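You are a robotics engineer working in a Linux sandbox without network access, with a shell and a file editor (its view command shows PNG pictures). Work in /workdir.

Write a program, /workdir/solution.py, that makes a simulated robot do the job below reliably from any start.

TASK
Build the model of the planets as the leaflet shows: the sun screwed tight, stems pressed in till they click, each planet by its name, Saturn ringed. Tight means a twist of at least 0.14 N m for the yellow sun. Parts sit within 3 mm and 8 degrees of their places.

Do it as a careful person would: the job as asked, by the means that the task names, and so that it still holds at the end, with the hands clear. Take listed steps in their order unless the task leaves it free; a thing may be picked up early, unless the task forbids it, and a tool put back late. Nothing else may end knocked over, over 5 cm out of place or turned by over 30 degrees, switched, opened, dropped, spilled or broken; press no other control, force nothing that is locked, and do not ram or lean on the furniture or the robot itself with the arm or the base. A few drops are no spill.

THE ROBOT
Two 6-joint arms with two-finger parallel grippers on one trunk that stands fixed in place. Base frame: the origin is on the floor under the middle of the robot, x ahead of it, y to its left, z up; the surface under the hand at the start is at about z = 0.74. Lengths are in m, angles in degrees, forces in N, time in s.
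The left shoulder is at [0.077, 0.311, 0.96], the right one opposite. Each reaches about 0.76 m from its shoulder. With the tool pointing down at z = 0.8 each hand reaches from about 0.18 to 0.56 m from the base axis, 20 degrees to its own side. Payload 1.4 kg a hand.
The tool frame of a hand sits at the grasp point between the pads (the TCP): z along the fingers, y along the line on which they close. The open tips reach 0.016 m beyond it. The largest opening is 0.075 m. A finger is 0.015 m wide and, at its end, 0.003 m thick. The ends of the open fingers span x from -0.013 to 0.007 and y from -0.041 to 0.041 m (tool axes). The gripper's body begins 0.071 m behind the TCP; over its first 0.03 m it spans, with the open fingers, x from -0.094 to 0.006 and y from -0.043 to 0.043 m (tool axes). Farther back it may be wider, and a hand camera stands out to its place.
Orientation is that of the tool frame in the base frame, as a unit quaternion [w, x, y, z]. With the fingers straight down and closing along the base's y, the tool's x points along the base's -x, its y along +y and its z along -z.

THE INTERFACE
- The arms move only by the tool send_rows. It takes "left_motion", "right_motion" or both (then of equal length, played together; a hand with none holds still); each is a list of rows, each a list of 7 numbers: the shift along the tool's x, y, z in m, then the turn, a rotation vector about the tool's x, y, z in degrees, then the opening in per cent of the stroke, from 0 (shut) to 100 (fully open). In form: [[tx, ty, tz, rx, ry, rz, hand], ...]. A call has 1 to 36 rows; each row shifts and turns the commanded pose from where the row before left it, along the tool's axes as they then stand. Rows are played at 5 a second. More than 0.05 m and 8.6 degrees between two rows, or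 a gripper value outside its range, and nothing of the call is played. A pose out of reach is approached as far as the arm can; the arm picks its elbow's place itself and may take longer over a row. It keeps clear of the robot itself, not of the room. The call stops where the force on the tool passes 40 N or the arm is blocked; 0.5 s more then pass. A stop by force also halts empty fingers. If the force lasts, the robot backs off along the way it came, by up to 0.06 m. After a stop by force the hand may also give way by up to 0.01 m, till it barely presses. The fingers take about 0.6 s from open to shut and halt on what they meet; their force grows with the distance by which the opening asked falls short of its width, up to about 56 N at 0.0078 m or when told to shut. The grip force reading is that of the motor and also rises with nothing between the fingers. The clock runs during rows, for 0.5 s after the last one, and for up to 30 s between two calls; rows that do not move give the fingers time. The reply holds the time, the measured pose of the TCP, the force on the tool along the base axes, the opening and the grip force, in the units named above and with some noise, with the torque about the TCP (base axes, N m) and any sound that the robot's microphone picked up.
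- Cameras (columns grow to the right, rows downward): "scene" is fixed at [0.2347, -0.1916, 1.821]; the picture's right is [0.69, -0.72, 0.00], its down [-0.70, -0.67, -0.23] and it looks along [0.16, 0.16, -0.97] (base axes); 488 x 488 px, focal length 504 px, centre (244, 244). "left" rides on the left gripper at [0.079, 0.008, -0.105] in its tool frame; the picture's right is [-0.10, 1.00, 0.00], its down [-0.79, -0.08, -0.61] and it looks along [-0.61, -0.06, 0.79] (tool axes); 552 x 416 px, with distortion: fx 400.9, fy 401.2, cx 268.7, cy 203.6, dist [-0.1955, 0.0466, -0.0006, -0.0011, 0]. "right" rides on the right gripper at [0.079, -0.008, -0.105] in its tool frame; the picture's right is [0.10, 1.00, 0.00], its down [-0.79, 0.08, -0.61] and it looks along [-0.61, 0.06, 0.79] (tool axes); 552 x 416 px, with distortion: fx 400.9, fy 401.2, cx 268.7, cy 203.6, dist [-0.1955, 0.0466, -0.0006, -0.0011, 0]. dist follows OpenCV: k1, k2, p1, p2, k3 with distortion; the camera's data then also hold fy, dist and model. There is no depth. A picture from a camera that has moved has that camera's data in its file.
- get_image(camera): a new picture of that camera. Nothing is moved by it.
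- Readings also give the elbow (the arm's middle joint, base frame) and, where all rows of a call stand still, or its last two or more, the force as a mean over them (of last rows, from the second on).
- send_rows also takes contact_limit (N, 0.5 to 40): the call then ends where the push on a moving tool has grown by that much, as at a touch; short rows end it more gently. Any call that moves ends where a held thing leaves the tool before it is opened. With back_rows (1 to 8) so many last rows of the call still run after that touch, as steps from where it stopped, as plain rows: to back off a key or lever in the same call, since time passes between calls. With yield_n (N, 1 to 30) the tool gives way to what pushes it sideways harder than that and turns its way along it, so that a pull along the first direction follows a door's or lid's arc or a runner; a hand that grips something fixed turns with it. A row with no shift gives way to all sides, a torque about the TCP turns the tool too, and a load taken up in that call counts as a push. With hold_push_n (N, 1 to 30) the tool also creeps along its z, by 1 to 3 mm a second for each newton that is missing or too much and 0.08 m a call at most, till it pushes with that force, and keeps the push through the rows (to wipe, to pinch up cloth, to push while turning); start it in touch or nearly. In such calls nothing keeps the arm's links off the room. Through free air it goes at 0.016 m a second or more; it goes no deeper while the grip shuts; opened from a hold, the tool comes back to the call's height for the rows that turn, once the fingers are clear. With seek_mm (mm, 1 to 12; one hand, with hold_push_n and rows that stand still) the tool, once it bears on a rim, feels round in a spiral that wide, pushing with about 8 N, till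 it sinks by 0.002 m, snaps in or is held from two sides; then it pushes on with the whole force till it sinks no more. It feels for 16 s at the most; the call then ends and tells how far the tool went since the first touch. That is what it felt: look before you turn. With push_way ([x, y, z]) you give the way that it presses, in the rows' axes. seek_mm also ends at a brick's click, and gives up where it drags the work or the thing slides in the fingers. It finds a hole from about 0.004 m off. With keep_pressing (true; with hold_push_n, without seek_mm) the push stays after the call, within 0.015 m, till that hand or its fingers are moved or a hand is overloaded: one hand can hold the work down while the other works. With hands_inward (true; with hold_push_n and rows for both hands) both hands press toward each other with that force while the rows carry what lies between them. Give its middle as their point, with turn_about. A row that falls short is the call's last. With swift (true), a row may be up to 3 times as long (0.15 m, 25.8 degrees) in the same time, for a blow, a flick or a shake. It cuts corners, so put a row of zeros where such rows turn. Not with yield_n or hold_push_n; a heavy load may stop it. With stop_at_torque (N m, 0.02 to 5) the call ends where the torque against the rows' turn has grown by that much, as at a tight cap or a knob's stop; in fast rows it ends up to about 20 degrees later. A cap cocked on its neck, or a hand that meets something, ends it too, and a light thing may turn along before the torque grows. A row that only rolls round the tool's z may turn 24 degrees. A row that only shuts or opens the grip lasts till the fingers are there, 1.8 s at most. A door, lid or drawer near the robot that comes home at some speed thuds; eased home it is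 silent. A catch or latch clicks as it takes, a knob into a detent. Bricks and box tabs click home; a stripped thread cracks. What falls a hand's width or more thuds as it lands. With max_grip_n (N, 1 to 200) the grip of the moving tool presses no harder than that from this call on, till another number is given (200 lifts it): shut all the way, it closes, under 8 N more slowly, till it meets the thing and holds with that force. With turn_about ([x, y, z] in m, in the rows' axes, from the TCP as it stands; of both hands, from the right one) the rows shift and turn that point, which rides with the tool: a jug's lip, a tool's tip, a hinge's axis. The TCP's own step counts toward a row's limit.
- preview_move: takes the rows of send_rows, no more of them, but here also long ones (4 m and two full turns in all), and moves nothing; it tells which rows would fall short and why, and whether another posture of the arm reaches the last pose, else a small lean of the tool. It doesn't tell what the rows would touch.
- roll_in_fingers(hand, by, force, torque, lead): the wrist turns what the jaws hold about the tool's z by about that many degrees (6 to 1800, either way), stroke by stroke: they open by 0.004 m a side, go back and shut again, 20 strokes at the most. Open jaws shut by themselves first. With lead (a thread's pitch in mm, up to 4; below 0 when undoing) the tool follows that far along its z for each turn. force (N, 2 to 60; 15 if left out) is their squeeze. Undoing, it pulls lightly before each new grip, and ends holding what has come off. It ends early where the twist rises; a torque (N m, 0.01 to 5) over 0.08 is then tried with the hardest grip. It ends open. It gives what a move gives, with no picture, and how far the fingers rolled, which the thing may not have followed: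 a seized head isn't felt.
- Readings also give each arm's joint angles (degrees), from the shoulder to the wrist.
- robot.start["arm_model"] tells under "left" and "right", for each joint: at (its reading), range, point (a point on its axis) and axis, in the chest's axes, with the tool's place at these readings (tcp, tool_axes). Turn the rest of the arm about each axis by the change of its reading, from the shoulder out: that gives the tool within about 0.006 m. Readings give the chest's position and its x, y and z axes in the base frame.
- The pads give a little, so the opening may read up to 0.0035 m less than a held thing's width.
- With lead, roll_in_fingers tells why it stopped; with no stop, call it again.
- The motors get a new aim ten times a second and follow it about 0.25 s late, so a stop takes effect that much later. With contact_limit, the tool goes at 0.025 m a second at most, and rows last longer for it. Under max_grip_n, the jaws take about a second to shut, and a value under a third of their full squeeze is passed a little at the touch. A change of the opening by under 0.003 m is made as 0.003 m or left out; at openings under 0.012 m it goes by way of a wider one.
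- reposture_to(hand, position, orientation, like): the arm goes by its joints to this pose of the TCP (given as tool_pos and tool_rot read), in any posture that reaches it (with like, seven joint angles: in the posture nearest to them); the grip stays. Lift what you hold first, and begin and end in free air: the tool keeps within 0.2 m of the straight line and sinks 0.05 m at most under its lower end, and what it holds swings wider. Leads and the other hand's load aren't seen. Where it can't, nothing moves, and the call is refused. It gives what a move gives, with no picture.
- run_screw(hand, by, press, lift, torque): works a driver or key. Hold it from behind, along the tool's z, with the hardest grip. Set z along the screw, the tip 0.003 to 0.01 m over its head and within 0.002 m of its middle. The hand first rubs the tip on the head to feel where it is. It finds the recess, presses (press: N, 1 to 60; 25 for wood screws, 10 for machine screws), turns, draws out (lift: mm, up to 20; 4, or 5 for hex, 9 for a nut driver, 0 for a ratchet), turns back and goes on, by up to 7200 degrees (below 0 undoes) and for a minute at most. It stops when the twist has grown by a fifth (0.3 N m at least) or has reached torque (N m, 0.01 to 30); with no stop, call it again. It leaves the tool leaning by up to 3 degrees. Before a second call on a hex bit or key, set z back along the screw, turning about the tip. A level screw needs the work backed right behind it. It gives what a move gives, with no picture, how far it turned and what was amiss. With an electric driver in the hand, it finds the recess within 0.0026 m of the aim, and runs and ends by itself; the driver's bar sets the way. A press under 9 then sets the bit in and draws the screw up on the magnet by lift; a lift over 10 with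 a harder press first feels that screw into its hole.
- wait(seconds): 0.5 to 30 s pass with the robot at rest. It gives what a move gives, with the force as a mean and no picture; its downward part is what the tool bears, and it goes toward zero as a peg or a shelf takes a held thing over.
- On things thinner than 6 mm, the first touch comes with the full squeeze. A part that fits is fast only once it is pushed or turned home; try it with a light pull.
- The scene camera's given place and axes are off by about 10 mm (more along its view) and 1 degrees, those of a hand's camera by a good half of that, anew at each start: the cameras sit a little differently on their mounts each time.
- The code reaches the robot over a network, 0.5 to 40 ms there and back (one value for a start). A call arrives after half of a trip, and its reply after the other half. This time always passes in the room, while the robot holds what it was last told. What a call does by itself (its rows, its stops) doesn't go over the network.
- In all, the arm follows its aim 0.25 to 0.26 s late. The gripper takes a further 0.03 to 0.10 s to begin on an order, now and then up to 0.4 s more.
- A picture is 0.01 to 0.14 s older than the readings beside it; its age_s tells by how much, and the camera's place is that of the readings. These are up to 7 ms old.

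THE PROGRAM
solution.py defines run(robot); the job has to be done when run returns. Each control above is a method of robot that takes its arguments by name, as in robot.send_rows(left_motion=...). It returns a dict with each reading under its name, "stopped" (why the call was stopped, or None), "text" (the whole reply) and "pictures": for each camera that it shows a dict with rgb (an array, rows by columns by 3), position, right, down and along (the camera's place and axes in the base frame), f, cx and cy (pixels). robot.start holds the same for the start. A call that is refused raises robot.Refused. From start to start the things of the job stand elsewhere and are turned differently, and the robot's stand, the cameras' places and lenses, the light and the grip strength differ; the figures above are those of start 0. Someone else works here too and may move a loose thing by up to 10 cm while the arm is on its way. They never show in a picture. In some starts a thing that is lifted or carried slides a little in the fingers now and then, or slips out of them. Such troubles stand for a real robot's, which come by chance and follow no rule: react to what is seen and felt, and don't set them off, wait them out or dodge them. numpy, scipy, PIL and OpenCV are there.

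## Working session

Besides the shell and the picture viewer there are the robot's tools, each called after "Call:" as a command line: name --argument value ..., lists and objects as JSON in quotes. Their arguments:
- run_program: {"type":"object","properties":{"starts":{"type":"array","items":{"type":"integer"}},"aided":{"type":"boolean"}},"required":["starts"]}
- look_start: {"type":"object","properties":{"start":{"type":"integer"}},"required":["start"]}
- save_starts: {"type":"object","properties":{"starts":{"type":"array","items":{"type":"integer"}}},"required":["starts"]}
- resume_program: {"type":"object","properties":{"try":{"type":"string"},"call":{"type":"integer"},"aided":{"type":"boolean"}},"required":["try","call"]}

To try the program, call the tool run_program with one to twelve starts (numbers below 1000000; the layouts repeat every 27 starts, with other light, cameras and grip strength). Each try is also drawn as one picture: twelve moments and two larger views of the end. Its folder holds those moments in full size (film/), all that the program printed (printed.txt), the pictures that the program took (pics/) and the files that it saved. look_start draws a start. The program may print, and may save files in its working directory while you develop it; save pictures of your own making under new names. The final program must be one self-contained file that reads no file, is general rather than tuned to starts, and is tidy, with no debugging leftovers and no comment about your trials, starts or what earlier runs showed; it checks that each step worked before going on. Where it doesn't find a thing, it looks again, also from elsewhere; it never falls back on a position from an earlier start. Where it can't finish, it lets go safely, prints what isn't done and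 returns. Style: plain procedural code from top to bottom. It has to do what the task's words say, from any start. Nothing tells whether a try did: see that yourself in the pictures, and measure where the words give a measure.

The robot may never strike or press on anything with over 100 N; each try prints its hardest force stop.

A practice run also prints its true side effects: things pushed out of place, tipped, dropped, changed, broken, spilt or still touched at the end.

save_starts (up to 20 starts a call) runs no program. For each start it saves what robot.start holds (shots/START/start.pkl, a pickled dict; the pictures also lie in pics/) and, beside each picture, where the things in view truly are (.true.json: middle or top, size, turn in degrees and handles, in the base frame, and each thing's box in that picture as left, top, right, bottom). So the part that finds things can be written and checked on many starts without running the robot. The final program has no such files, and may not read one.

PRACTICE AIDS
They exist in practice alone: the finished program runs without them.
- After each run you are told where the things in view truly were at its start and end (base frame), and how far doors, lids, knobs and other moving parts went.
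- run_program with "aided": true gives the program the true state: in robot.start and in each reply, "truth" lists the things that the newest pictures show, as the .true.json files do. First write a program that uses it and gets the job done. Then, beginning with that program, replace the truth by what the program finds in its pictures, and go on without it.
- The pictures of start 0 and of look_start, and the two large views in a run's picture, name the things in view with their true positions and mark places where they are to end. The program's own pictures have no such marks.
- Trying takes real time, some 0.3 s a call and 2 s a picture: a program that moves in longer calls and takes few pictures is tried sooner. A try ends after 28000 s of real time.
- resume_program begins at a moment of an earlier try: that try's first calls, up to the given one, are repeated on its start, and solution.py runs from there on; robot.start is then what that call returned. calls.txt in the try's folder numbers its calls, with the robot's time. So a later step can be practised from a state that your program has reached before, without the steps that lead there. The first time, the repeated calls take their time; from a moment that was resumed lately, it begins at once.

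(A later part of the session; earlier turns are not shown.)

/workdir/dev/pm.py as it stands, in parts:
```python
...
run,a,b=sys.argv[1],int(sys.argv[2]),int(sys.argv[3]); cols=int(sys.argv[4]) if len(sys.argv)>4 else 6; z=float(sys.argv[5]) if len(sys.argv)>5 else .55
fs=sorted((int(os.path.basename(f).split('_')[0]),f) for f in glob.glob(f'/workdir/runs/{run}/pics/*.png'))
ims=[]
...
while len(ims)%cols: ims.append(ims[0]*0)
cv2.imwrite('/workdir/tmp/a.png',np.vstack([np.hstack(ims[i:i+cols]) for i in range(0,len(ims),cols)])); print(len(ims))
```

```bash
cd /workdir; cat > dev/last.py <<'E'
# last.py run: the last two own pictures of each start of a run
import sys,glob,cv2,numpy as np,os
ims=[]
for d in sorted(glob.glob(f'/workdir/runs/{sys.argv[1]}_*')):
    fs=sorted((int(os.path.basename(f).split('_')[0]),f) for f in glob.glob(d+'/pics/*.png'))
    for n,f in (fs[-3],fs[-1]):
        im=np.ascontiguousarray(cv2.imread(f)[::-1,::-1]); im=cv2.resize(im,None,fx=.85,fy=.85,interpolation=cv2.INTER_AREA); cv2.putText(im,d.split('start')[1]+':'+str(n),(3,16),0,.6,(0,0,255),2); ims.append(im)
while len(ims)%4: ims.append(ims[0]*0)
cv2.imwrite('/workdir/tmp/a.png',np.vstack([np.hstack(ims[i:i+4]) for i in range(0,len(ims),4)]))
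E
python3 dev/last.py 064
```

```text
(no output)
```

View /workdir/tmp/a.png

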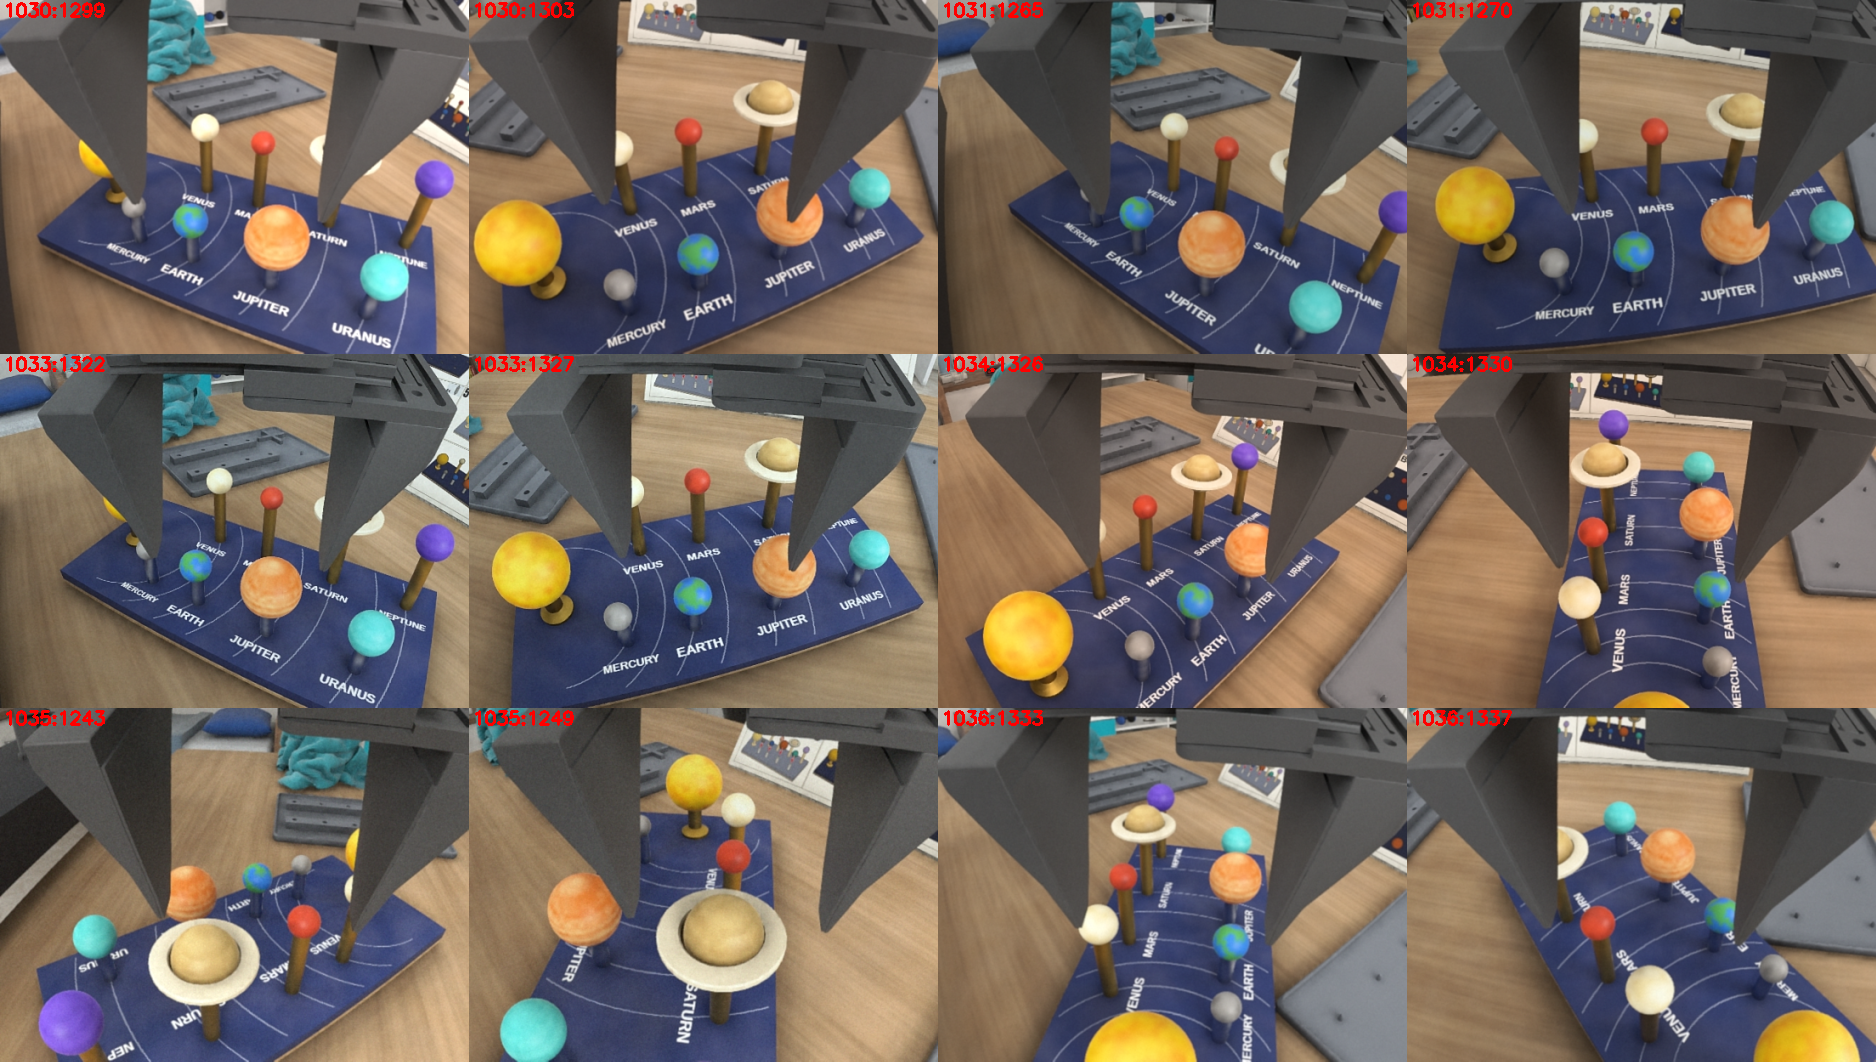

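Call:
run_program --starts '[1038,1039,1040,1041,1042,1043]'

```text
start 1038: the program ran to its end; ended at 1584 s after 1260 calls; force stops 0; side effects: none; picture: runs/065_start1038/film.png
truly, at the start (base frame, m): planet board middle [0.439, 0.067, 0.77], turned 163.0 degrees; grey planet middle [0.495, -0.262, 0.754], turned -92.0 degrees; cream planet middle [0.433, -0.18, 0.757], turned -92.0 degrees; blue planet middle [0.563, -0.264, 0.757], turned -92.0 degrees; red planet middle [0.498, -0.182, 0.755], turned -92.0 degrees; orange planet middle [0.638, -0.187, 0.766], turned -92.0 degrees; planet ring middle [0.632, 0.41, 0.755], turned -90.0 degrees; beige planet middle [0.635, -0.267, 0.762], turned -92.0 degrees; teal planet middle [0.431, -0.26, 0.76], turned -92.0 degrees; purple planet middle [0.566, -0.184, 0.759], turned -92.0 degrees; short silver stem middle [0.24, 0.297, 0.746], turned 119.0 degrees; long gold stem middle [0.435, 0.4, 0.786], turned -90.0 degrees; short silver stem middle [0.48, 0.33, 0.771], turned -90.0 degrees; long gold stem middle [0.48, 0.4, 0.786], turned -90.0 degrees; short silver stem middle [0.525, 0.33, 0.771], turned -90.0 degrees; long gold stem middle [0.525, 0.4, 0.786], turned -90.0 degrees
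truly, at the end (base frame, m): planet board middle [0.39, 0.102, 0.77], turned -155.0 degrees; grey planet middle [0.444, 0.171, 0.8], turned -85.0 degrees; cream planet middle [0.459, 0.084, 0.833], turned -63.0 degrees; blue planet middle [0.397, 0.149, 0.803], turned -52.0 degrees; red planet middle [0.409, 0.061, 0.831], turned -55.0 degrees; orange planet middle [0.337, 0.121, 0.812], turned 27.0 degrees; planet ring middle [0.344, 0.032, 0.838], turned -177.0 degrees; beige planet middle [0.345, 0.032, 0.838], turned -6.0 degrees; teal planet middle [0.269, 0.089, 0.806], turned -24.0 degrees; purple planet middle [0.279, 0.001, 0.835], turned -96.0 degrees; short silver stem middle [0.269, 0.09, 0.775], turned 118.0 degrees; long gold stem middle [0.459, 0.084, 0.79], turned -134.0 degrees; short silver stem middle [0.444, 0.171, 0.775], turned -114.0 degrees; long gold stem middle [0.409, 0.061, 0.79], turned -137.0 degrees; short silver stem middle [0.397, 0.149, 0.775], turned -120.0 degrees; long gold stem middle [0.345, 0.031, 0.79], turned -147.0 degrees
The model is built.

start 1039: the program ran to its end; ended at 1588 s after 1301 calls; force stops 0; side effects: none; picture: runs/065_start1039/film.png
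truly, at the start (base frame, m): planet board middle [0.441, -0.134, 0.77], turned 26.0 degrees; grey planet middle [0.505, -0.45, 0.754], turned -90.0 degrees; cream planet middle [0.44, -0.37, 0.757], turned -90.0 degrees; blue planet middle [0.573, -0.45, 0.757], turned -90.0 degrees; red planet middle [0.505, -0.37, 0.755], turned -90.0 degrees; orange planet middle [0.645, -0.37, 0.766], turned -90.0 degrees; planet ring middle [0.632, 0.228, 0.755], turned -88.0 degrees; beige planet middle [0.645, -0.45, 0.762], turned -90.0 degrees; teal planet middle [0.44, -0.45, 0.76], turned -90.0 degrees; purple planet middle [0.573, -0.37, 0.759], turned -90.0 degrees; short silver stem middle [0.438, 0.139, 0.771], turned -88.0 degrees; long gold stem middle [0.435, 0.209, 0.786], turned -88.0 degrees; short silver stem middle [0.483, 0.141, 0.771], turned -88.0 degrees; long gold stem middle [0.48, 0.211, 0.786], turned -88.0 degrees; short silver stem middle [0.528, 0.143, 0.771], turned -88.0 degrees; long gold stem middle [0.525, 0.213, 0.786], turned -88.0 degrees
truly, at the end (base frame, m): planet board middle [0.37, 0.006, 0.77], turned -6.0 degrees; grey planet middle [0.289, -0.027, 0.8], turned -21.0 degrees; cream planet middle [0.319, 0.056, 0.833], turned -26.0 degrees; blue planet middle [0.34, -0.032, 0.803], turned -29.0 degrees; red planet middle [0.374, 0.05, 0.831], turned 38.0 degrees; orange planet middle [0.406, -0.038, 0.812], turned -45.0 degrees; planet ring middle [0.445, 0.043, 0.838], turned -85.0 degrees; beige planet middle [0.444, 0.044, 0.838], turned -31.0 degrees; teal planet middle [0.48, -0.046, 0.806], turned -47.0 degrees; purple planet middle [0.516, 0.036, 0.835], turned -5.0 degrees; short silver stem middle [0.289, -0.026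, 0.775], turned -119.0 degrees; long gold stem middle [0.32, 0.056, 0.79], turned -118.0 degrees; short silver stem middle [0.34, -0.032, 0.775], turned -117.0 degrees; long gold stem middle [0.374, 0.05, 0.79], turned -115.0 degrees; short silver stem middle [0.406, -0.038, 0.775], turned -115.0 degrees; long gold stem middle [0.444, 0.044, 0.79], turned -111.0 degrees
The model is built.

start 1040: the program ran to its end; ended at 1802 s after 1376 calls; force stops 0; side effects: none; picture: runs/065_start1040/film.png
truly, at the start (base frame, m): planet board middle [0.481, 0.121, 0.77], turned -10.0 degrees; grey planet middle [0.49, -0.162, 0.754], turned -91.0 degrees; cream planet middle [0.426, -0.081, 0.757], turned -91.0 degrees; blue planet middle [0.558, -0.163, 0.757], turned -91.0 degrees; red planet middle [0.491, -0.082, 0.755], turned -91.0 degrees; orange planet middle [0.631, -0.083, 0.766], turned -91.0 degrees; planet ring middle [0.632, 0.51, 0.755], turned -90.0 degrees; beige planet middle [0.63, -0.163, 0.762], turned -91.0 degrees; teal planet middle [0.425, -0.161, 0.76], turned -91.0 degrees; purple planet middle [0.559, -0.083, 0.759], turned -91.0 degrees; short silver stem middle [0.417, 0.374, 0.746], turned -5.0 degrees; long gold stem middle [0.435, 0.5, 0.786], turned -90.0 degrees; short silver stem middle [0.48, 0.43, 0.771], turned -90.0 degrees; long gold stem middle [0.48, 0.5, 0.786], turned -90.0 degrees; short silver stem middle [0.525, 0.43, 0.771], turned -90.0 degrees; long gold stem middle [0.525, 0.5, 0.786], turned -90.0 degrees
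truly, at the end (base frame, m): planet board middle [0.372, 0.049, 0.77], turned 37.0 degrees; grey planet middle [0.333, -0.03, 0.8], turned -62.0 degrees; cream planet middle [0.301, 0.052, 0.833], turned -66.0 degrees; blue planet middle [0.375, 0.001, 0.803], turned -61.0 degrees; red planet middle [0.345, 0.085, 0.831], turned -93.0 degrees; orange planet middle [0.428, 0.041, 0.812], turned -67.0 degrees; planet ring middle [0.4, 0.127, 0.838], turned -149.0 degrees; beige planet middle [0.401, 0.127, 0.838], turned -82.0 degrees; teal planet middle [0.488, 0.085, 0.806], turned -48.0 degrees; purple planet middle [0.459, 0.17, 0.835], turned -85.0 degrees; short silver stem middle [0.333, -0.03, 0.775], turned 161.0 degrees; long gold stem middle [0.345, 0.085, 0.79], turned -155.0 degrees; short silver stem middle [0.375, 0.001, 0.775], turned -149.0 degrees; long gold stem middle [0.401, 0.127, 0.79], turned -143.0 degrees; short silver stem middle [0.428, 0.041, 0.775], turned -141.0 degrees; long gold stem middle [0.459, 0.17, 0.79], turned -130.0 degrees
The model is built.

start 1041: the program ran to its end; ended at 1736 s after 1398 calls; force stops 0; side effects: none; picture: runs/065_start1041/film.png
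truly, at the start (base frame, m): planet board middle [0.451, 0.116, 0.77], turned -165.0 degrees; grey planet middle [0.493, -0.17, 0.754], turned -94.0 degrees; cream planet middle [0.433, -0.086, 0.757], turned -94.0 degrees; blue planet middle [0.561, -0.174, 0.757], turned -94.0 degrees; red planet middle [0.498, -0.09, 0.755], turned -94.0 degrees; orange planet middle [0.638, -0.099, 0.766], turned -94.0 degrees; planet ring middle [0.632, 0.51, 0.755], turned -90.0 degrees; beige planet middle [0.633, -0.179, 0.762], turned -94.0 degrees; teal planet middle [0.428, -0.166, 0.76], turned -94.0 degrees; purple planet middle [0.566, -0.094, 0.759], turned -94.0 degrees; short silver stem middle [0.358, 0.415, 0.746], turned -155.0 degrees; long gold stem middle [0.435, 0.5, 0.786], turned -90.0 degrees; short silver stem middle [0.48, 0.43, 0.771], turned -90.0 degrees; long gold stem middle [0.48, 0.5, 0.786], turned -90.0 degrees; short silver stem middle [0.525, 0.43, 0.771], turned -90.0 degrees; long gold stem middle [0.525, 0.5, 0.786], turned -90.0 degrees
truly, at the end (base frame, m): planet board middle [0.366, 0.108, 0.77], turned -153.0 degrees; grey planet middle [0.417, 0.179, 0.8], turned -88.0 degrees; cream planet middle [0.436, 0.092, 0.833], turned -55.0 degrees; blue planet middle [0.371, 0.155, 0.803], turned -43.0 degrees; red planet middle [0.386, 0.067, 0.831], turned -102.0 degrees; orange planet middle [0.312, 0.125, 0.812], turned 16.0 degrees; planet ring middle [0.324, 0.036, 0.838], turned -164.0 degrees; beige planet middle [0.324, 0.036, 0.838], turned -55.0 degrees; teal planet middle [0.246, 0.09, 0.806], turned -38.0 degrees; purple planet middle [0.26, 0.002, 0.835], turned -91.0 degrees; long gold stem middle [0.435, 0.093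, 0.79], turned -147.0 degrees; short silver stem middle [0.417, 0.179, 0.775], turned -125.0 degrees; long gold stem middle [0.387, 0.068, 0.79], turned -150.0 degrees; short silver stem middle [0.371, 0.155, 0.775], turned -129.0 degrees; long gold stem middle [0.324, 0.035, 0.79], turned -157.0 degrees; short silver stem middle [0.312, 0.125, 0.775], turned -147.0 degrees
The model is built.

start 1042: the program ran to its end; ended at 1805 s after 1360 calls; force stops 0; side effects: none; picture: runs/065_start1042/film.png
truly, at the start (base frame, m): planet board middle [0.48, 0.123, 0.77], turned 165.0 degrees; grey planet middle [0.505, -0.25, 0.754], turned -90.0 degrees; cream planet middle [0.44, -0.17, 0.757], turned -90.0 degrees; blue planet middle [0.573, -0.25, 0.757], turned -90.0 degrees; red planet middle [0.505, -0.17, 0.755], turned -90.0 degrees; orange planet middle [0.645, -0.17, 0.766], turned -90.0 degrees; planet ring middle [0.632, 0.41, 0.755], turned -90.0 degrees; beige planet middle [0.645, -0.25, 0.762], turned -90.0 degrees; teal planet middle [0.44, -0.25, 0.76], turned -90.0 degrees; purple planet middle [0.573, -0.17, 0.759], turned -90.0 degrees; short silver stem middle [0.438, 0.371, 0.751], turned 120.0 degrees; long gold stem middle [0.435, 0.4, 0.786], turned -90.0 degrees; short silver stem middle [0.48, 0.33, 0.771], turned -90.0 degrees; long gold stem middle [0.48, 0.4, 0.786], turned -90.0 degrees; short silver stem middle [0.525, 0.33, 0.771], turned -90.0 degrees; long gold stem middle [0.525, 0.4, 0.786], turned -90.0 degrees
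truly, at the end (base frame, m): planet board middle [0.369, 0.038, 0.77], turned 115.0 degrees; grey planet middle [0.438, -0.015, 0.8], turned -65.0 degrees; cream planet middle [0.351, -0.031, 0.833], turned -63.0 degrees; red planet middle [0.328, 0.018, 0.831], turned -115.0 degrees; orange planet middle [0.388, 0.091, 0.812], turned -61.0 degrees; planet ring middle [0.297, 0.083, 0.838], turned -175.0 degrees; beige planet middle [0.298, 0.082, 0.838], turned -68.0 degrees; teal planet middle [0.355, 0.159, 0.806], turned -18.0 degrees; purple planet middle [0.267, 0.146, 0.835], turned -86.0 degrees; short silver stem middle [0.355, 0.159, 0.775], turned 97.0 degrees; long gold stem middle [0.352, -0.031, 0.79], turned -154.0 degrees; short silver stem middle [0.438, -0.015, 0.775], turned -135.0 degrees; long gold stem middle [0.328, 0.018, 0.79], turned -151.0 degrees; short silver stem middle [0.416, 0.032, 0.775], turned -134.0 degrees; long gold stem middle [0.298, 0.082, 0.79], turned -146.0 degrees; short silver stem middle [0.387, 0.091, 0.775], turned -131.0 degrees
The model is built.

start 1043: the program ran to its end; ended at 1552 s after 1244 calls; force stops 0; side effects: none; picture: runs/065_start1043/film.png
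truly, at the start (base frame, m): planet board middle [0.468, 0.049, 0.77], turned -161.0 degrees; grey planet middle [0.505, -0.25, 0.754], turned -90.0 degrees; cream planet middle [0.44, -0.17, 0.757], turned -90.0 degrees; blue planet middle [0.573, -0.25, 0.757], turned -90.0 degrees; red planet middle [0.505, -0.17, 0.755], turned -90.0 degrees; orange planet middle [0.645, -0.17, 0.766], turned -90.0 degrees; planet ring middle [0.632, 0.41, 0.755], turned -90.0 degrees; beige planet middle [0.645, -0.25, 0.762], turned -90.0 degrees; teal planet middle [0.44, -0.25, 0.76], turned -90.0 degrees; purple planet middle [0.573, -0.17, 0.759], turned -90.0 degrees; short silver stem middle [0.314, 0.292, 0.746], turned 72.0 degrees; long gold stem middle [0.435, 0.4, 0.786], turned -90.0 degrees; short silver stem middle [0.48, 0.33, 0.771], turned -90.0 degrees; long gold stem middle [0.48, 0.4, 0.786], turned -90.0 degrees; short silver stem middle [0.525, 0.33, 0.771], turned -90.0 degrees; long gold stem middle [0.525, 0.4, 0.786], turned -90.0 degrees
truly, at the end (base frame, m): planet board middle [0.398, 0.048, 0.77], turned -133.0 degrees; grey planet middle [0.422, 0.132, 0.8], turned -46.0 degrees; cream planet middle [0.468, 0.057, 0.833], turned -57.0 degrees; blue planet middle [0.386, 0.094, 0.803], turned -35.0 degrees; red planet middle [0.431, 0.017, 0.831], turned -65.0 degrees; orange planet middle [0.341, 0.046, 0.812], turned -61.0 degrees; planet ring middle [0.385, -0.034, 0.838], turned -180.0 degrees; beige planet middle [0.384, -0.034, 0.838], turned -97.0 degrees; teal planet middle [0.29, -0.01, 0.806], turned -45.0 degrees; purple planet middle [0.334, -0.087, 0.835], turned -115.0 degrees; short silver stem middle [0.291, -0.009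, 0.775], turned 112.0 degrees; long gold stem middle [0.469, 0.058, 0.79], turned -137.0 degrees; short silver stem middle [0.422, 0.132, 0.775], turned -161.0 degrees; long gold stem middle [0.431, 0.017, 0.79], turned -142.0 degrees; short silver stem middle [0.387, 0.094, 0.775], turned -128.0 degrees; long gold stem middle [0.384, -0.034, 0.79], turned -150.0 degrees
The model is built.
```

```bash
cd /workdir; python3 dev/last.py 065; cmp solution.py tmp/final_B.py && echo same
```

```text
same
```

View /workdir/tmp/a.png

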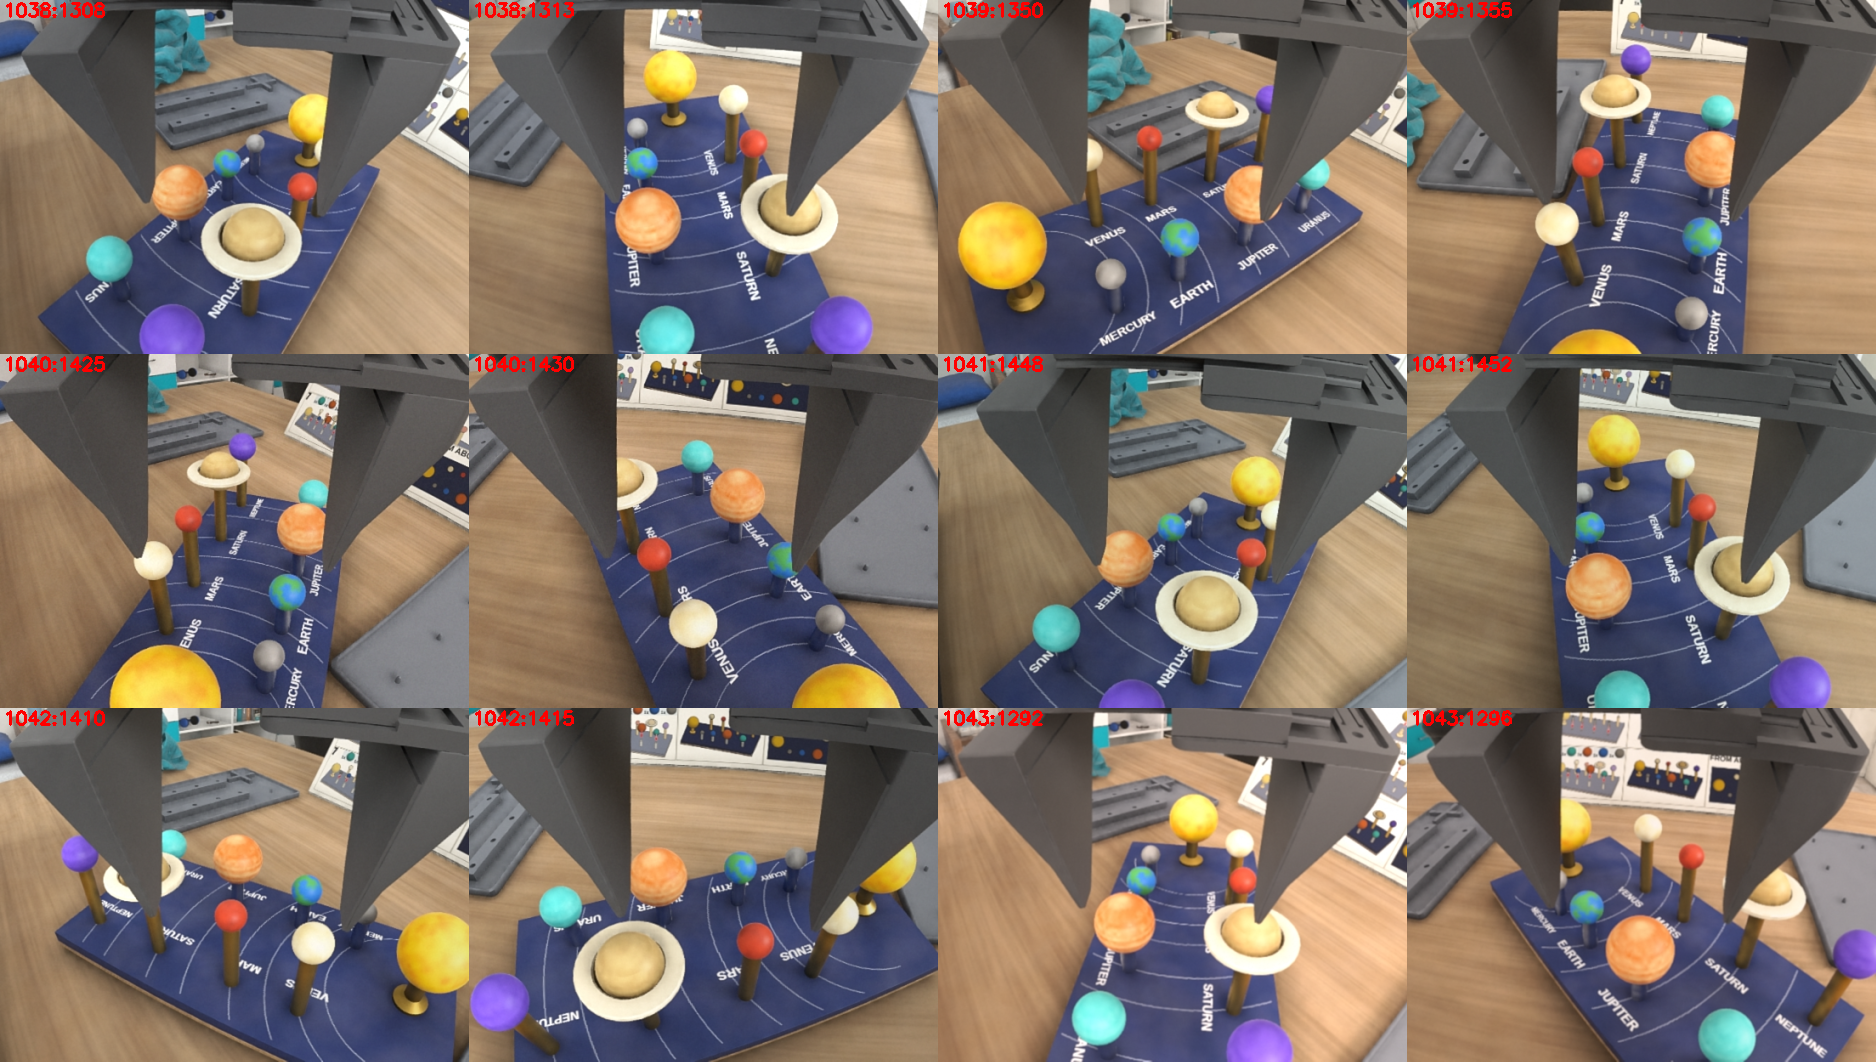

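Call:
run_program --starts '[1044,1045,1046,1047,1048,1049]'

```text
start 1044: the program ran to its end; ended at 1528 s after 1212 calls; force stops 0; side effects: none; picture: runs/066_start1044/film.png
truly, at the start (base frame, m): planet board middle [0.535, 0.032, 0.77], turned -90.0 degrees; grey planet middle [0.498, -0.332, 0.754], turned -92.0 degrees; cream planet middle [0.436, -0.25, 0.757], turned -92.0 degrees; blue planet middle [0.566, -0.334, 0.757], turned -92.0 degrees; red planet middle [0.501, -0.252, 0.755], turned -92.0 degrees; orange planet middle [0.641, -0.256, 0.766], turned -92.0 degrees; planet ring middle [0.632, 0.36, 0.755], turned -90.0 degrees; beige planet middle [0.638, -0.336, 0.762], turned -92.0 degrees; teal planet middle [0.433, -0.33, 0.76], turned -92.0 degrees; purple planet middle [0.569, -0.254, 0.759], turned -92.0 degrees; short silver stem middle [0.273, 0.283, 0.746], turned 141.0 degrees; long gold stem middle [0.435, 0.35, 0.786], turned -90.0 degrees; short silver stem middle [0.48, 0.28, 0.771], turned -90.0 degrees; long gold stem middle [0.48, 0.35, 0.786], turned -90.0 degrees; short silver stem middle [0.525, 0.28, 0.771], turned -90.0 degrees; long gold stem middle [0.525, 0.35, 0.786], turned -90.0 degrees
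truly, at the end (base frame, m): planet board middle [0.355, 0.053, 0.77], turned -44.0 degrees; grey planet middle [0.271, 0.078, 0.8], turned -5.0 degrees; blue planet middle [0.309, 0.042, 0.803], turned -32.0 degrees; red planet middle [0.386, 0.086, 0.831], turned -88.0 degrees; orange planet middle [0.356, -0.003, 0.812], turned -50.0 degrees; planet ring middle [0.437, 0.038, 0.838], turned -180.0 degrees; beige planet middle [0.437, 0.038, 0.838], turned -46.0 degrees; teal planet middle [0.41, -0.055, 0.806], turned -51.0 degrees; purple planet middle [0.489, -0.012, 0.835], turned -113.0 degrees; short silver stem middle [0.411, -0.055, 0.775], turned 16.0 degrees; short silver stem middle [0.271, 0.079, 0.775], turned -153.0 degrees; short silver stem middle [0.309, 0.043, 0.775], turned -140.0 degrees; long gold stem middle [0.437, 0.038, 0.79], turned -131.0 degrees; short silver stem middle [0.357, -0.003, 0.775], turned -132.0 degrees; long gold stem middle [0.489, -0.012, 0.79], turned -123.0 degrees; yellow sun middle [0.26, 0.145, 0.817], turned -122.0 degrees
Setback: the post part is not where it was
The model is built.

start 1045: the program ran to its end; ended at 1699 s after 1334 calls; force stops 0; side effects: none; picture: runs/066_start1045/film.png
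truly, at the start (base frame, m): planet board middle [0.492, 0.139, 0.77], turned -173.0 degrees; grey planet middle [0.501, -0.251, 0.754], turned -90.0 degrees; cream planet middle [0.436, -0.171, 0.757], turned -90.0 degrees; blue planet middle [0.569, -0.251, 0.757], turned -90.0 degrees; red planet middle [0.501, -0.171, 0.755], turned -90.0 degrees; orange planet middle [0.641, -0.171, 0.766], turned -90.0 degrees; planet ring middle [0.632, 0.41, 0.755], turned -90.0 degrees; beige planet middle [0.641, -0.251, 0.762], turned -90.0 degrees; teal planet middle [0.436, -0.251, 0.76], turned -90.0 degrees; purple planet middle [0.569, -0.171, 0.759], turned -90.0 degrees; short silver stem middle [0.291, 0.3, 0.746], turned -12.0 degrees; long gold stem middle [0.435, 0.4, 0.786], turned -90.0 degrees; short silver stem middle [0.48, 0.33, 0.771], turned -90.0 degrees; long gold stem middle [0.48, 0.4, 0.786], turned -90.0 degrees; short silver stem middle [0.525, 0.33, 0.771], turned -90.0 degrees; long gold stem middle [0.525, 0.4, 0.786], turned -90.0 degrees
truly, at the end (base frame, m): planet board middle [0.403, 0.047, 0.77], turned -125.0 degrees; grey planet middle [0.415, 0.134, 0.8], turned -44.0 degrees; cream planet middle [0.471, 0.066, 0.833], turned -58.0 degrees; blue planet middle [0.385, 0.091, 0.803], turned -111.0 degrees; red planet middle [0.44, 0.021, 0.831], turned -97.0 degrees; orange planet middle [0.347, 0.037, 0.812], turned -50.0 degrees; planet ring middle [0.399, -0.036, 0.838], turned -176.0 degrees; beige planet middle [0.399, -0.036, 0.838], turned -54.0 degrees; teal planet middle [0.304, -0.024, 0.806], turned 33.0 degrees; purple planet middle [0.358, -0.095, 0.835], turned -117.0 degrees; long gold stem middle [0.471,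 0.066, 0.79], turned -134.0 degrees; short silver stem middle [0.415, 0.134, 0.775], turned -161.0 degrees; long gold stem middle [0.44, 0.021, 0.79], turned -139.0 degrees; long gold stem middle [0.4, -0.036, 0.79], turned -146.0 degrees; long gold stem middle [0.358, -0.095, 0.79], turned -154.0 degrees; yellow sun middle [0.479, 0.155, 0.817], turned -112.0 degrees
Setback: the Earth part is not where it was
The model is built.

start 1046: the program ran to its end; ended at 1623 s after 1313 calls; force stops 0; side effects: none; picture: runs/066_start1046/film.png
truly, at the start (base frame, m): planet board middle [0.453, 0.096, 0.77], turned -1.0 degrees; grey planet middle [0.495, -0.272, 0.754], turned -87.0 degrees; cream planet middle [0.425, -0.196, 0.757], turned -87.0 degrees; blue planet middle [0.563, -0.268, 0.757], turned -87.0 degrees; red planet middle [0.49, -0.192, 0.755], turned -87.0 degrees; orange planet middle [0.63, -0.184, 0.766], turned -87.0 degrees; planet ring middle [0.636, 0.399, 0.755], turned -91.0 degrees; beige planet middle [0.635, -0.264, 0.762], turned -87.0 degrees; teal planet middle [0.43, -0.276, 0.76], turned -87.0 degrees; purple planet middle [0.558, -0.188, 0.759], turned -87.0 degrees; short silver stem middle [0.397, 0.361, 0.746], turned -79.0 degrees; long gold stem middle [0.439, 0.393, 0.786], turned -91.0 degrees; short silver stem middle [0.482, 0.322, 0.771], turned -91.0 degrees; long gold stem middle [0.484, 0.392, 0.786], turned -91.0 degrees; short silver stem middle [0.527, 0.321, 0.771], turned -91.0 degrees; long gold stem middle [0.529, 0.391, 0.786], turned -91.0 degrees
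truly, at the end (base frame, m): planet board middle [0.373, -0.06, 0.77], turned 33.0 degrees; grey planet middle [0.329, -0.137, 0.8], turned -58.0 degrees; cream planet middle [0.302, -0.053, 0.833], turned -57.0 degrees; blue planet middle [0.372, -0.108, 0.803], turned -56.0 degrees; red planet middle [0.348, -0.023, 0.831], turned -96.0 degrees; orange planet middle [0.428, -0.073, 0.812], turned -66.0 degrees; planet ring middle [0.407, 0.016, 0.838], turned -171.0 degrees; beige planet middle [0.407, 0.016, 0.838], turned -88.0 degrees; teal planet middle [0.491, -0.032, 0.806], turned -48.0 degrees; purple planet middle [0.467, 0.054, 0.835], turned -80.0 degrees; short silver stem middle [0.491, -0.032, 0.775], turned 69.0 degrees; long gold stem middle [0.302, -0.052, 0.79], turned -161.0 degrees; short silver stem middle [0.329, -0.136, 0.775], turned 175.0 degrees; long gold stem middle [0.348, -0.023, 0.79], turned -152.0 degrees; short silver stem middle [0.372, -0.108, 0.775], turned -148.0 degrees; long gold stem middle [0.407, 0.015, 0.79], turned -142.0 degrees
The model is built.

start 1047: the program ran to its end; ended at 1640 s after 1241 calls; force stops 0; side effects: none; picture: runs/066_start1047/film.png
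truly, at the start (base frame, m): planet board middle [0.458, 0.071, 0.77], turned 159.0 degrees; grey planet middle [0.496, -0.329, 0.754], turned -93.0 degrees; cream planet middle [0.436, -0.245, 0.757], turned -93.0 degrees; blue planet middle [0.564, -0.333, 0.757], turned -93.0 degrees; red planet middle [0.501, -0.249, 0.755], turned -93.0 degrees; orange planet middle [0.64, -0.257, 0.766], turned -93.0 degrees; planet ring middle [0.632, 0.36, 0.755], turned -90.0 degrees; beige planet middle [0.636, -0.337, 0.762], turned -93.0 degrees; teal planet middle [0.431, -0.325, 0.76], turned -93.0 degrees; purple planet middle [0.568, -0.253, 0.759], turned -93.0 degrees; short silver stem middle [0.361, 0.284, 0.746], turned 149.0 degrees; long gold stem middle [0.435, 0.35, 0.786], turned -90.0 degrees; long gold stem middle [0.48, 0.35, 0.786], turned -90.0 degrees; long gold stem middle [0.525, 0.35, 0.786], turned -90.0 degrees; long gold stem middle [0.57, 0.35, 0.786], turned -90.0 degrees; teal t-shirt middle [0.492, 0.587, 0.784], its own corners (two of the hem, then the upper outer ends) [[0.398, 0.58, 0.743], [0.502, 0.606, 0.742], [0.411, 0.459, 0.752], [0.423, 0.647, 0.741]], the middle of its top edge [0.602, 0.556, 0.745], 12% lying open
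truly, at the end (base frame, m): planet board middle [0.338, 0.012, 0.77], turned 105.0 degrees; cream planet middle [0.309, -0.053, 0.833], turned -56.0 degrees; blue planet middle [0.383, -0.003, 0.803], turned -46.0 degrees; red planet middle [0.294, 0.0, 0.831], turned -97.0 degrees; orange planet middle [0.366, 0.061, 0.812], turned -47.0 degrees; planet ring middle [0.275, 0.069, 0.838], turned 179.0 degrees; beige planet middle [0.276, 0.068, 0.838], turned -30.0 degrees; teal planet middle [0.346, 0.133, 0.806], turned -32.0 degrees; purple planet middle [0.257, 0.137, 0.835], turned -72.0 degrees; short silver stem middle [0.346, 0.133, 0.775], turned 101.0 degrees; long gold stem middle [0.309, -0.053, 0.79], turned -152.0 degrees; short silver stem middle [0.397, -0.053, 0.775], turned -111.0 degrees; long gold stem middle [0.294, 0.0, 0.79], turned -147.0 degrees; short silver stem middle [0.383, -0.003, 0.775], turned -129.0 degrees; long gold stem middle [0.276, 0.068, 0.79], turned -143.0 degrees; short silver stem middle [0.366, 0.061, 0.775], turned -124.0 degrees
The model is built.

start 1048: the program ran to its end; ended at 1719 s after 1305 calls; force stops 0; side effects: none; picture: runs/066_start1048/film.png
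truly, at the start (base frame, m): planet board middle [0.486, 0.172, 0.77], turned 92.0 degrees; grey planet middle [0.505, -0.15, 0.754], turned -90.0 degrees; cream planet middle [0.44, -0.07, 0.757], turned -90.0 degrees; blue planet middle [0.573, -0.15, 0.757], turned -90.0 degrees; red planet middle [0.505, -0.07, 0.755], turned -90.0 degrees; orange planet middle [0.645, -0.07, 0.766], turned -90.0 degrees; planet ring middle [0.632, 0.51, 0.755], turned -90.0 degrees; beige planet middle [0.645, -0.15, 0.762], turned -90.0 degrees; teal planet middle [0.44, -0.15, 0.76], turned -90.0 degrees; purple planet middle [0.573, -0.07, 0.759], turned -90.0 degrees; short silver stem middle [0.345, 0.451, 0.746], turned 87.0 degrees; long gold stem middle [0.435, 0.5, 0.786], turned -90.0 degrees; short silver stem middle [0.48, 0.43, 0.771], turned -90.0 degrees; long gold stem middle [0.48, 0.5, 0.786], turned -90.0 degrees; short silver stem middle [0.525, 0.43, 0.771], turned -90.0 degrees; long gold stem middle [0.525, 0.5, 0.786], turned -90.0 degrees
truly, at the end (base frame, m): planet board middle [0.332, 0.014, 0.77], turned 71.0 degrees; grey planet middle [0.344, -0.073, 0.8], turned -58.0 degrees; cream planet middle [0.271, -0.023, 0.833], turned -18.0 degrees; blue planet middle [0.361, -0.024, 0.803], turned -61.0 degrees; red planet middle [0.289, 0.029, 0.831], turned -63.0 degrees; orange planet middle [0.383, 0.038, 0.812], turned -33.0 degrees; planet ring middle [0.312, 0.096, 0.838], turned -170.0 degrees; beige planet middle [0.313, 0.095, 0.838], turned -47.0 degrees; teal planet middle [0.408, 0.109, 0.806], turned -51.0 degrees; purple planet middle [0.337, 0.163, 0.835], turned -55.0 degrees; short silver stem middle [0.408, 0.109, 0.775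], turned -171.0 degrees; long gold stem middle [0.271, -0.023, 0.79], turned -178.0 degrees; short silver stem middle [0.344, -0.073, 0.775], turned -171.0 degrees; long gold stem middle [0.29, 0.029, 0.79], turned -171.0 degrees; short silver stem middle [0.361, -0.024, 0.775], turned -154.0 degrees; long gold stem middle [0.313, 0.095, 0.79], turned -159.0 degrees
The model is built.

start 1049: the program ran to its end; ended at 1699 s after 1321 calls; force stops 0; side effects: none; picture: runs/066_start1049/film.png
truly, at the start (base frame, m): planet board middle [0.472, 0.03, 0.77], turned -176.0 degrees; grey planet middle [0.496, -0.256, 0.754], turned -94.0 degrees; cream planet middle [0.437, -0.172, 0.757], turned -94.0 degrees; blue planet middle [0.564, -0.26, 0.757], turned -94.0 degrees; red planet middle [0.502, -0.176, 0.755], turned -94.0 degrees; orange planet middle [0.641, -0.185, 0.766], turned -94.0 degrees; planet ring middle [0.633, 0.4, 0.755], turned -89.0 degrees; beige planet middle [0.636, -0.265, 0.762], turned -94.0 degrees; teal planet middle [0.432, -0.252, 0.76], turned -94.0 degrees; purple planet middle [0.569, -0.18, 0.759], turned -94.0 degrees; short silver stem middle [0.27, 0.26, 0.746], turned -130.0 degrees; long gold stem middle [0.436, 0.388, 0.786], turned -89.0 degrees; short silver stem middle [0.481, 0.318, 0.771], turned -89.0 degrees; long gold stem middle [0.481, 0.388, 0.786], turned -89.0 degrees; short silver stem middle [0.526, 0.319, 0.771], turned -89.0 degrees; long gold stem middle [0.526, 0.389, 0.786], turned -89.0 degrees
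truly, at the end (base frame, m): planet board middle [0.386, 0.096, 0.77], turned -147.0 degrees; grey planet middle [0.43, 0.172, 0.8], turned -71.0 degrees; cream planet middle [0.456, 0.088, 0.833], turned -56.0 degrees; blue planet middle [0.386, 0.144, 0.803], turned -32.0 degrees; red planet middle [0.41, 0.059, 0.831], turned -61.0 degrees; orange planet middle [0.33, 0.108, 0.812], turned 23.0 degrees; planet ring middle [0.351, 0.021, 0.838], turned -172.0 degrees; beige planet middle [0.351, 0.021, 0.838], turned -49.0 degrees; teal planet middle [0.267, 0.067, 0.806], turned -38.0 degrees; purple planet middle [0.291, -0.019, 0.835], turned -53.0 degrees; long gold stem middle [0.456, 0.089, 0.79], turned -131.0 degrees; long gold stem middle [0.41, 0.059, 0.79], turned -136.0 degrees; long gold stem middle [0.351, 0.021, 0.79], turned -145.0 degrees; long gold stem middle [0.291, -0.018, 0.79], turned -155.0 degrees; yellow sun middle [0.497, 0.168, 0.817], turned -108.0 degrees; teal t-shirt middle [0.492, 0.638, 0.784], its own corners (two of the hem, then the upper outer ends) [[0.398, 0.63, 0.743], [0.502, 0.656, 0.742], [0.411, 0.509, 0.752], [0.423, 0.697, 0.741]], the middle of its top edge [0.602, 0.606, 0.745], 12% lying open
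Setback: the post part is not where it was
Setback: the post part is not where it was
The model is built.
```

```bash
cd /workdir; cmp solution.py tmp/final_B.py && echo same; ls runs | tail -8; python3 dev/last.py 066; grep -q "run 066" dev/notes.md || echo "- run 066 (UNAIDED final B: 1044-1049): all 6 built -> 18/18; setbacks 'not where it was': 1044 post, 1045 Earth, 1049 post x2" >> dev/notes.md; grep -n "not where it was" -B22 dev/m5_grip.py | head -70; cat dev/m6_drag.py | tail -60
```

```text
same
065_start1042
065_start1043
066_start1044
066_start1045
066_start1046
066_start1047
066_start1048
066_start1049
175-
176-def locate(view, part):
177-    """Bring the pose of a part or a hole up to date from this view, by way of what it stands on."""
178-    if part.kind == 'rack hole':
179-        return see_racks(view, part)
180-    seen = part.state == 'placed' and see_board(view)
181-    if seen:
182-        pin(part, part.spot)
183-    return track(view, part) or seen
184-
185-
186-def come_to(hand, part, tool, opening, height):
187-    """Bring the open fingers down from this height to `tool`, which is kept in its place on the part
188-    as views on the way show it. Returns the pose that they came to."""
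189-    planned, offset, seen = middle_of(part), tool[:3, 3] - middle_of(part), gleams(part)
190-    S.opening[hand] = opening
191-    travel(hand, raised(hand, tool, tool[2, 3] + height))
192-    leeway = 0.014 + 0.0008 * stretch(hand, reading(hand))
193-    while height:
194-        before = middle_of(part)
195-        seen += locate(look(hand), part)
196-        if not (seen or height > 0.03 and part.in_sight < 0.4) or norm(middle_of(part) - planned) > leeway:
197:            raise Failed(f'the {part.kind} part is not where it was')
        if not len(kept):
            break
        posts, yaws, costs, firsts = posts[kept], yaws[kept], costs[kept], np.repeat(firsts[kept], len(strokes))
    return plan


def trailing(stroke):
    """The motions of the board, one after the other, while its post is moved by this stroke."""
    post, yaw, turn = place(S.board, POST), bearing(S.board[:3, 0]), 0
    count = 1 + int(norm(stroke) / 0.008)
    for step in range(1, count + 1):
        turn += trailing_turn(stroke / count, yaw + turn)
        yield shifted(turned(np.eye(4), np.radians(turn) * UP, post), stroke * step / count)


def drag_post(stroke):
    """Take the post, or the sun that is screwed to it, and move it by this stroke."""
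    post, motions = S.placed['post'], list(trailing(stroke))
    handle, height, ahead, gaps = ((S.placed['sun'], 0, 0.004, (0.054, 0.072)) if 'sun' in S.placed
                                   else (post, 0.019, 0.011, (0.014, 0.04)))
    point, held, maps = place(handle.frame, height * UP), [PAD_MIDDLE, 0, ahead], room_maps(post, handle)
    plans = []
    for hand in HANDS:
        for tilt in range(0, 56, 5):
            tools = [tool for tool in all_round(hand, point, tilt, held)[6:-6]
                     if joint_room(hand, shifted(motions[-1] @ tool, 0.2 * stroke)) > 5
                     and clearances(motions[-1] @ tool, gaps[:1], maps)[0] > 0]
            cost, tool = best_pose(hand, tools, gaps, maps, point)
            plans.append((cost + 8 * (hand != S.hand), hand, tool))
    _, hand, tool = min(plans, key=lambda plan: plan[0])
    if tool is None:
        raise Failed('the board lies out of reach')
    use(hand)
    come_to(hand, handle, tool, gaps[1], 0.04)
    grip(hand, 0)
    start = tool_now(hand)
    free = follow_on(hand, [read_pose(hand, motion @ start) for motion in [np.eye(4)] + motions])
    for _ in range(2):
        lag = (motions[-1] @ start - tool_now(hand))[:3, 3]
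        free = free and nudge(hand, np.clip(lag, -0.02, 0.02), 0.008)
    relax(hand)
    set_board(flattened(tool_now(hand) @ inverse(start) @ S.board), None)
    grip(hand, gaps[1])
    rise(hand, 0.04)
    S.opening[hand] = STROKE
    chart(find_board(hand))


def bring_board_near():
    """Draw the board to where the hands reach its holes well. The sun, if it served as
    the handle, is then to be tightened again."""
    for count in range(15):
        stroke = None if 'loose sun' in S.placed else plan_drag(0.7 + 0.3 * max(count - 7, 0) + 6 * ('sun' in S.placed))
        if stroke is None:
            break
        drag_post(stroke)
    if count and 'sun' in S.placed:
        S.placed['loose sun'] = S.placed.pop('sun')
```

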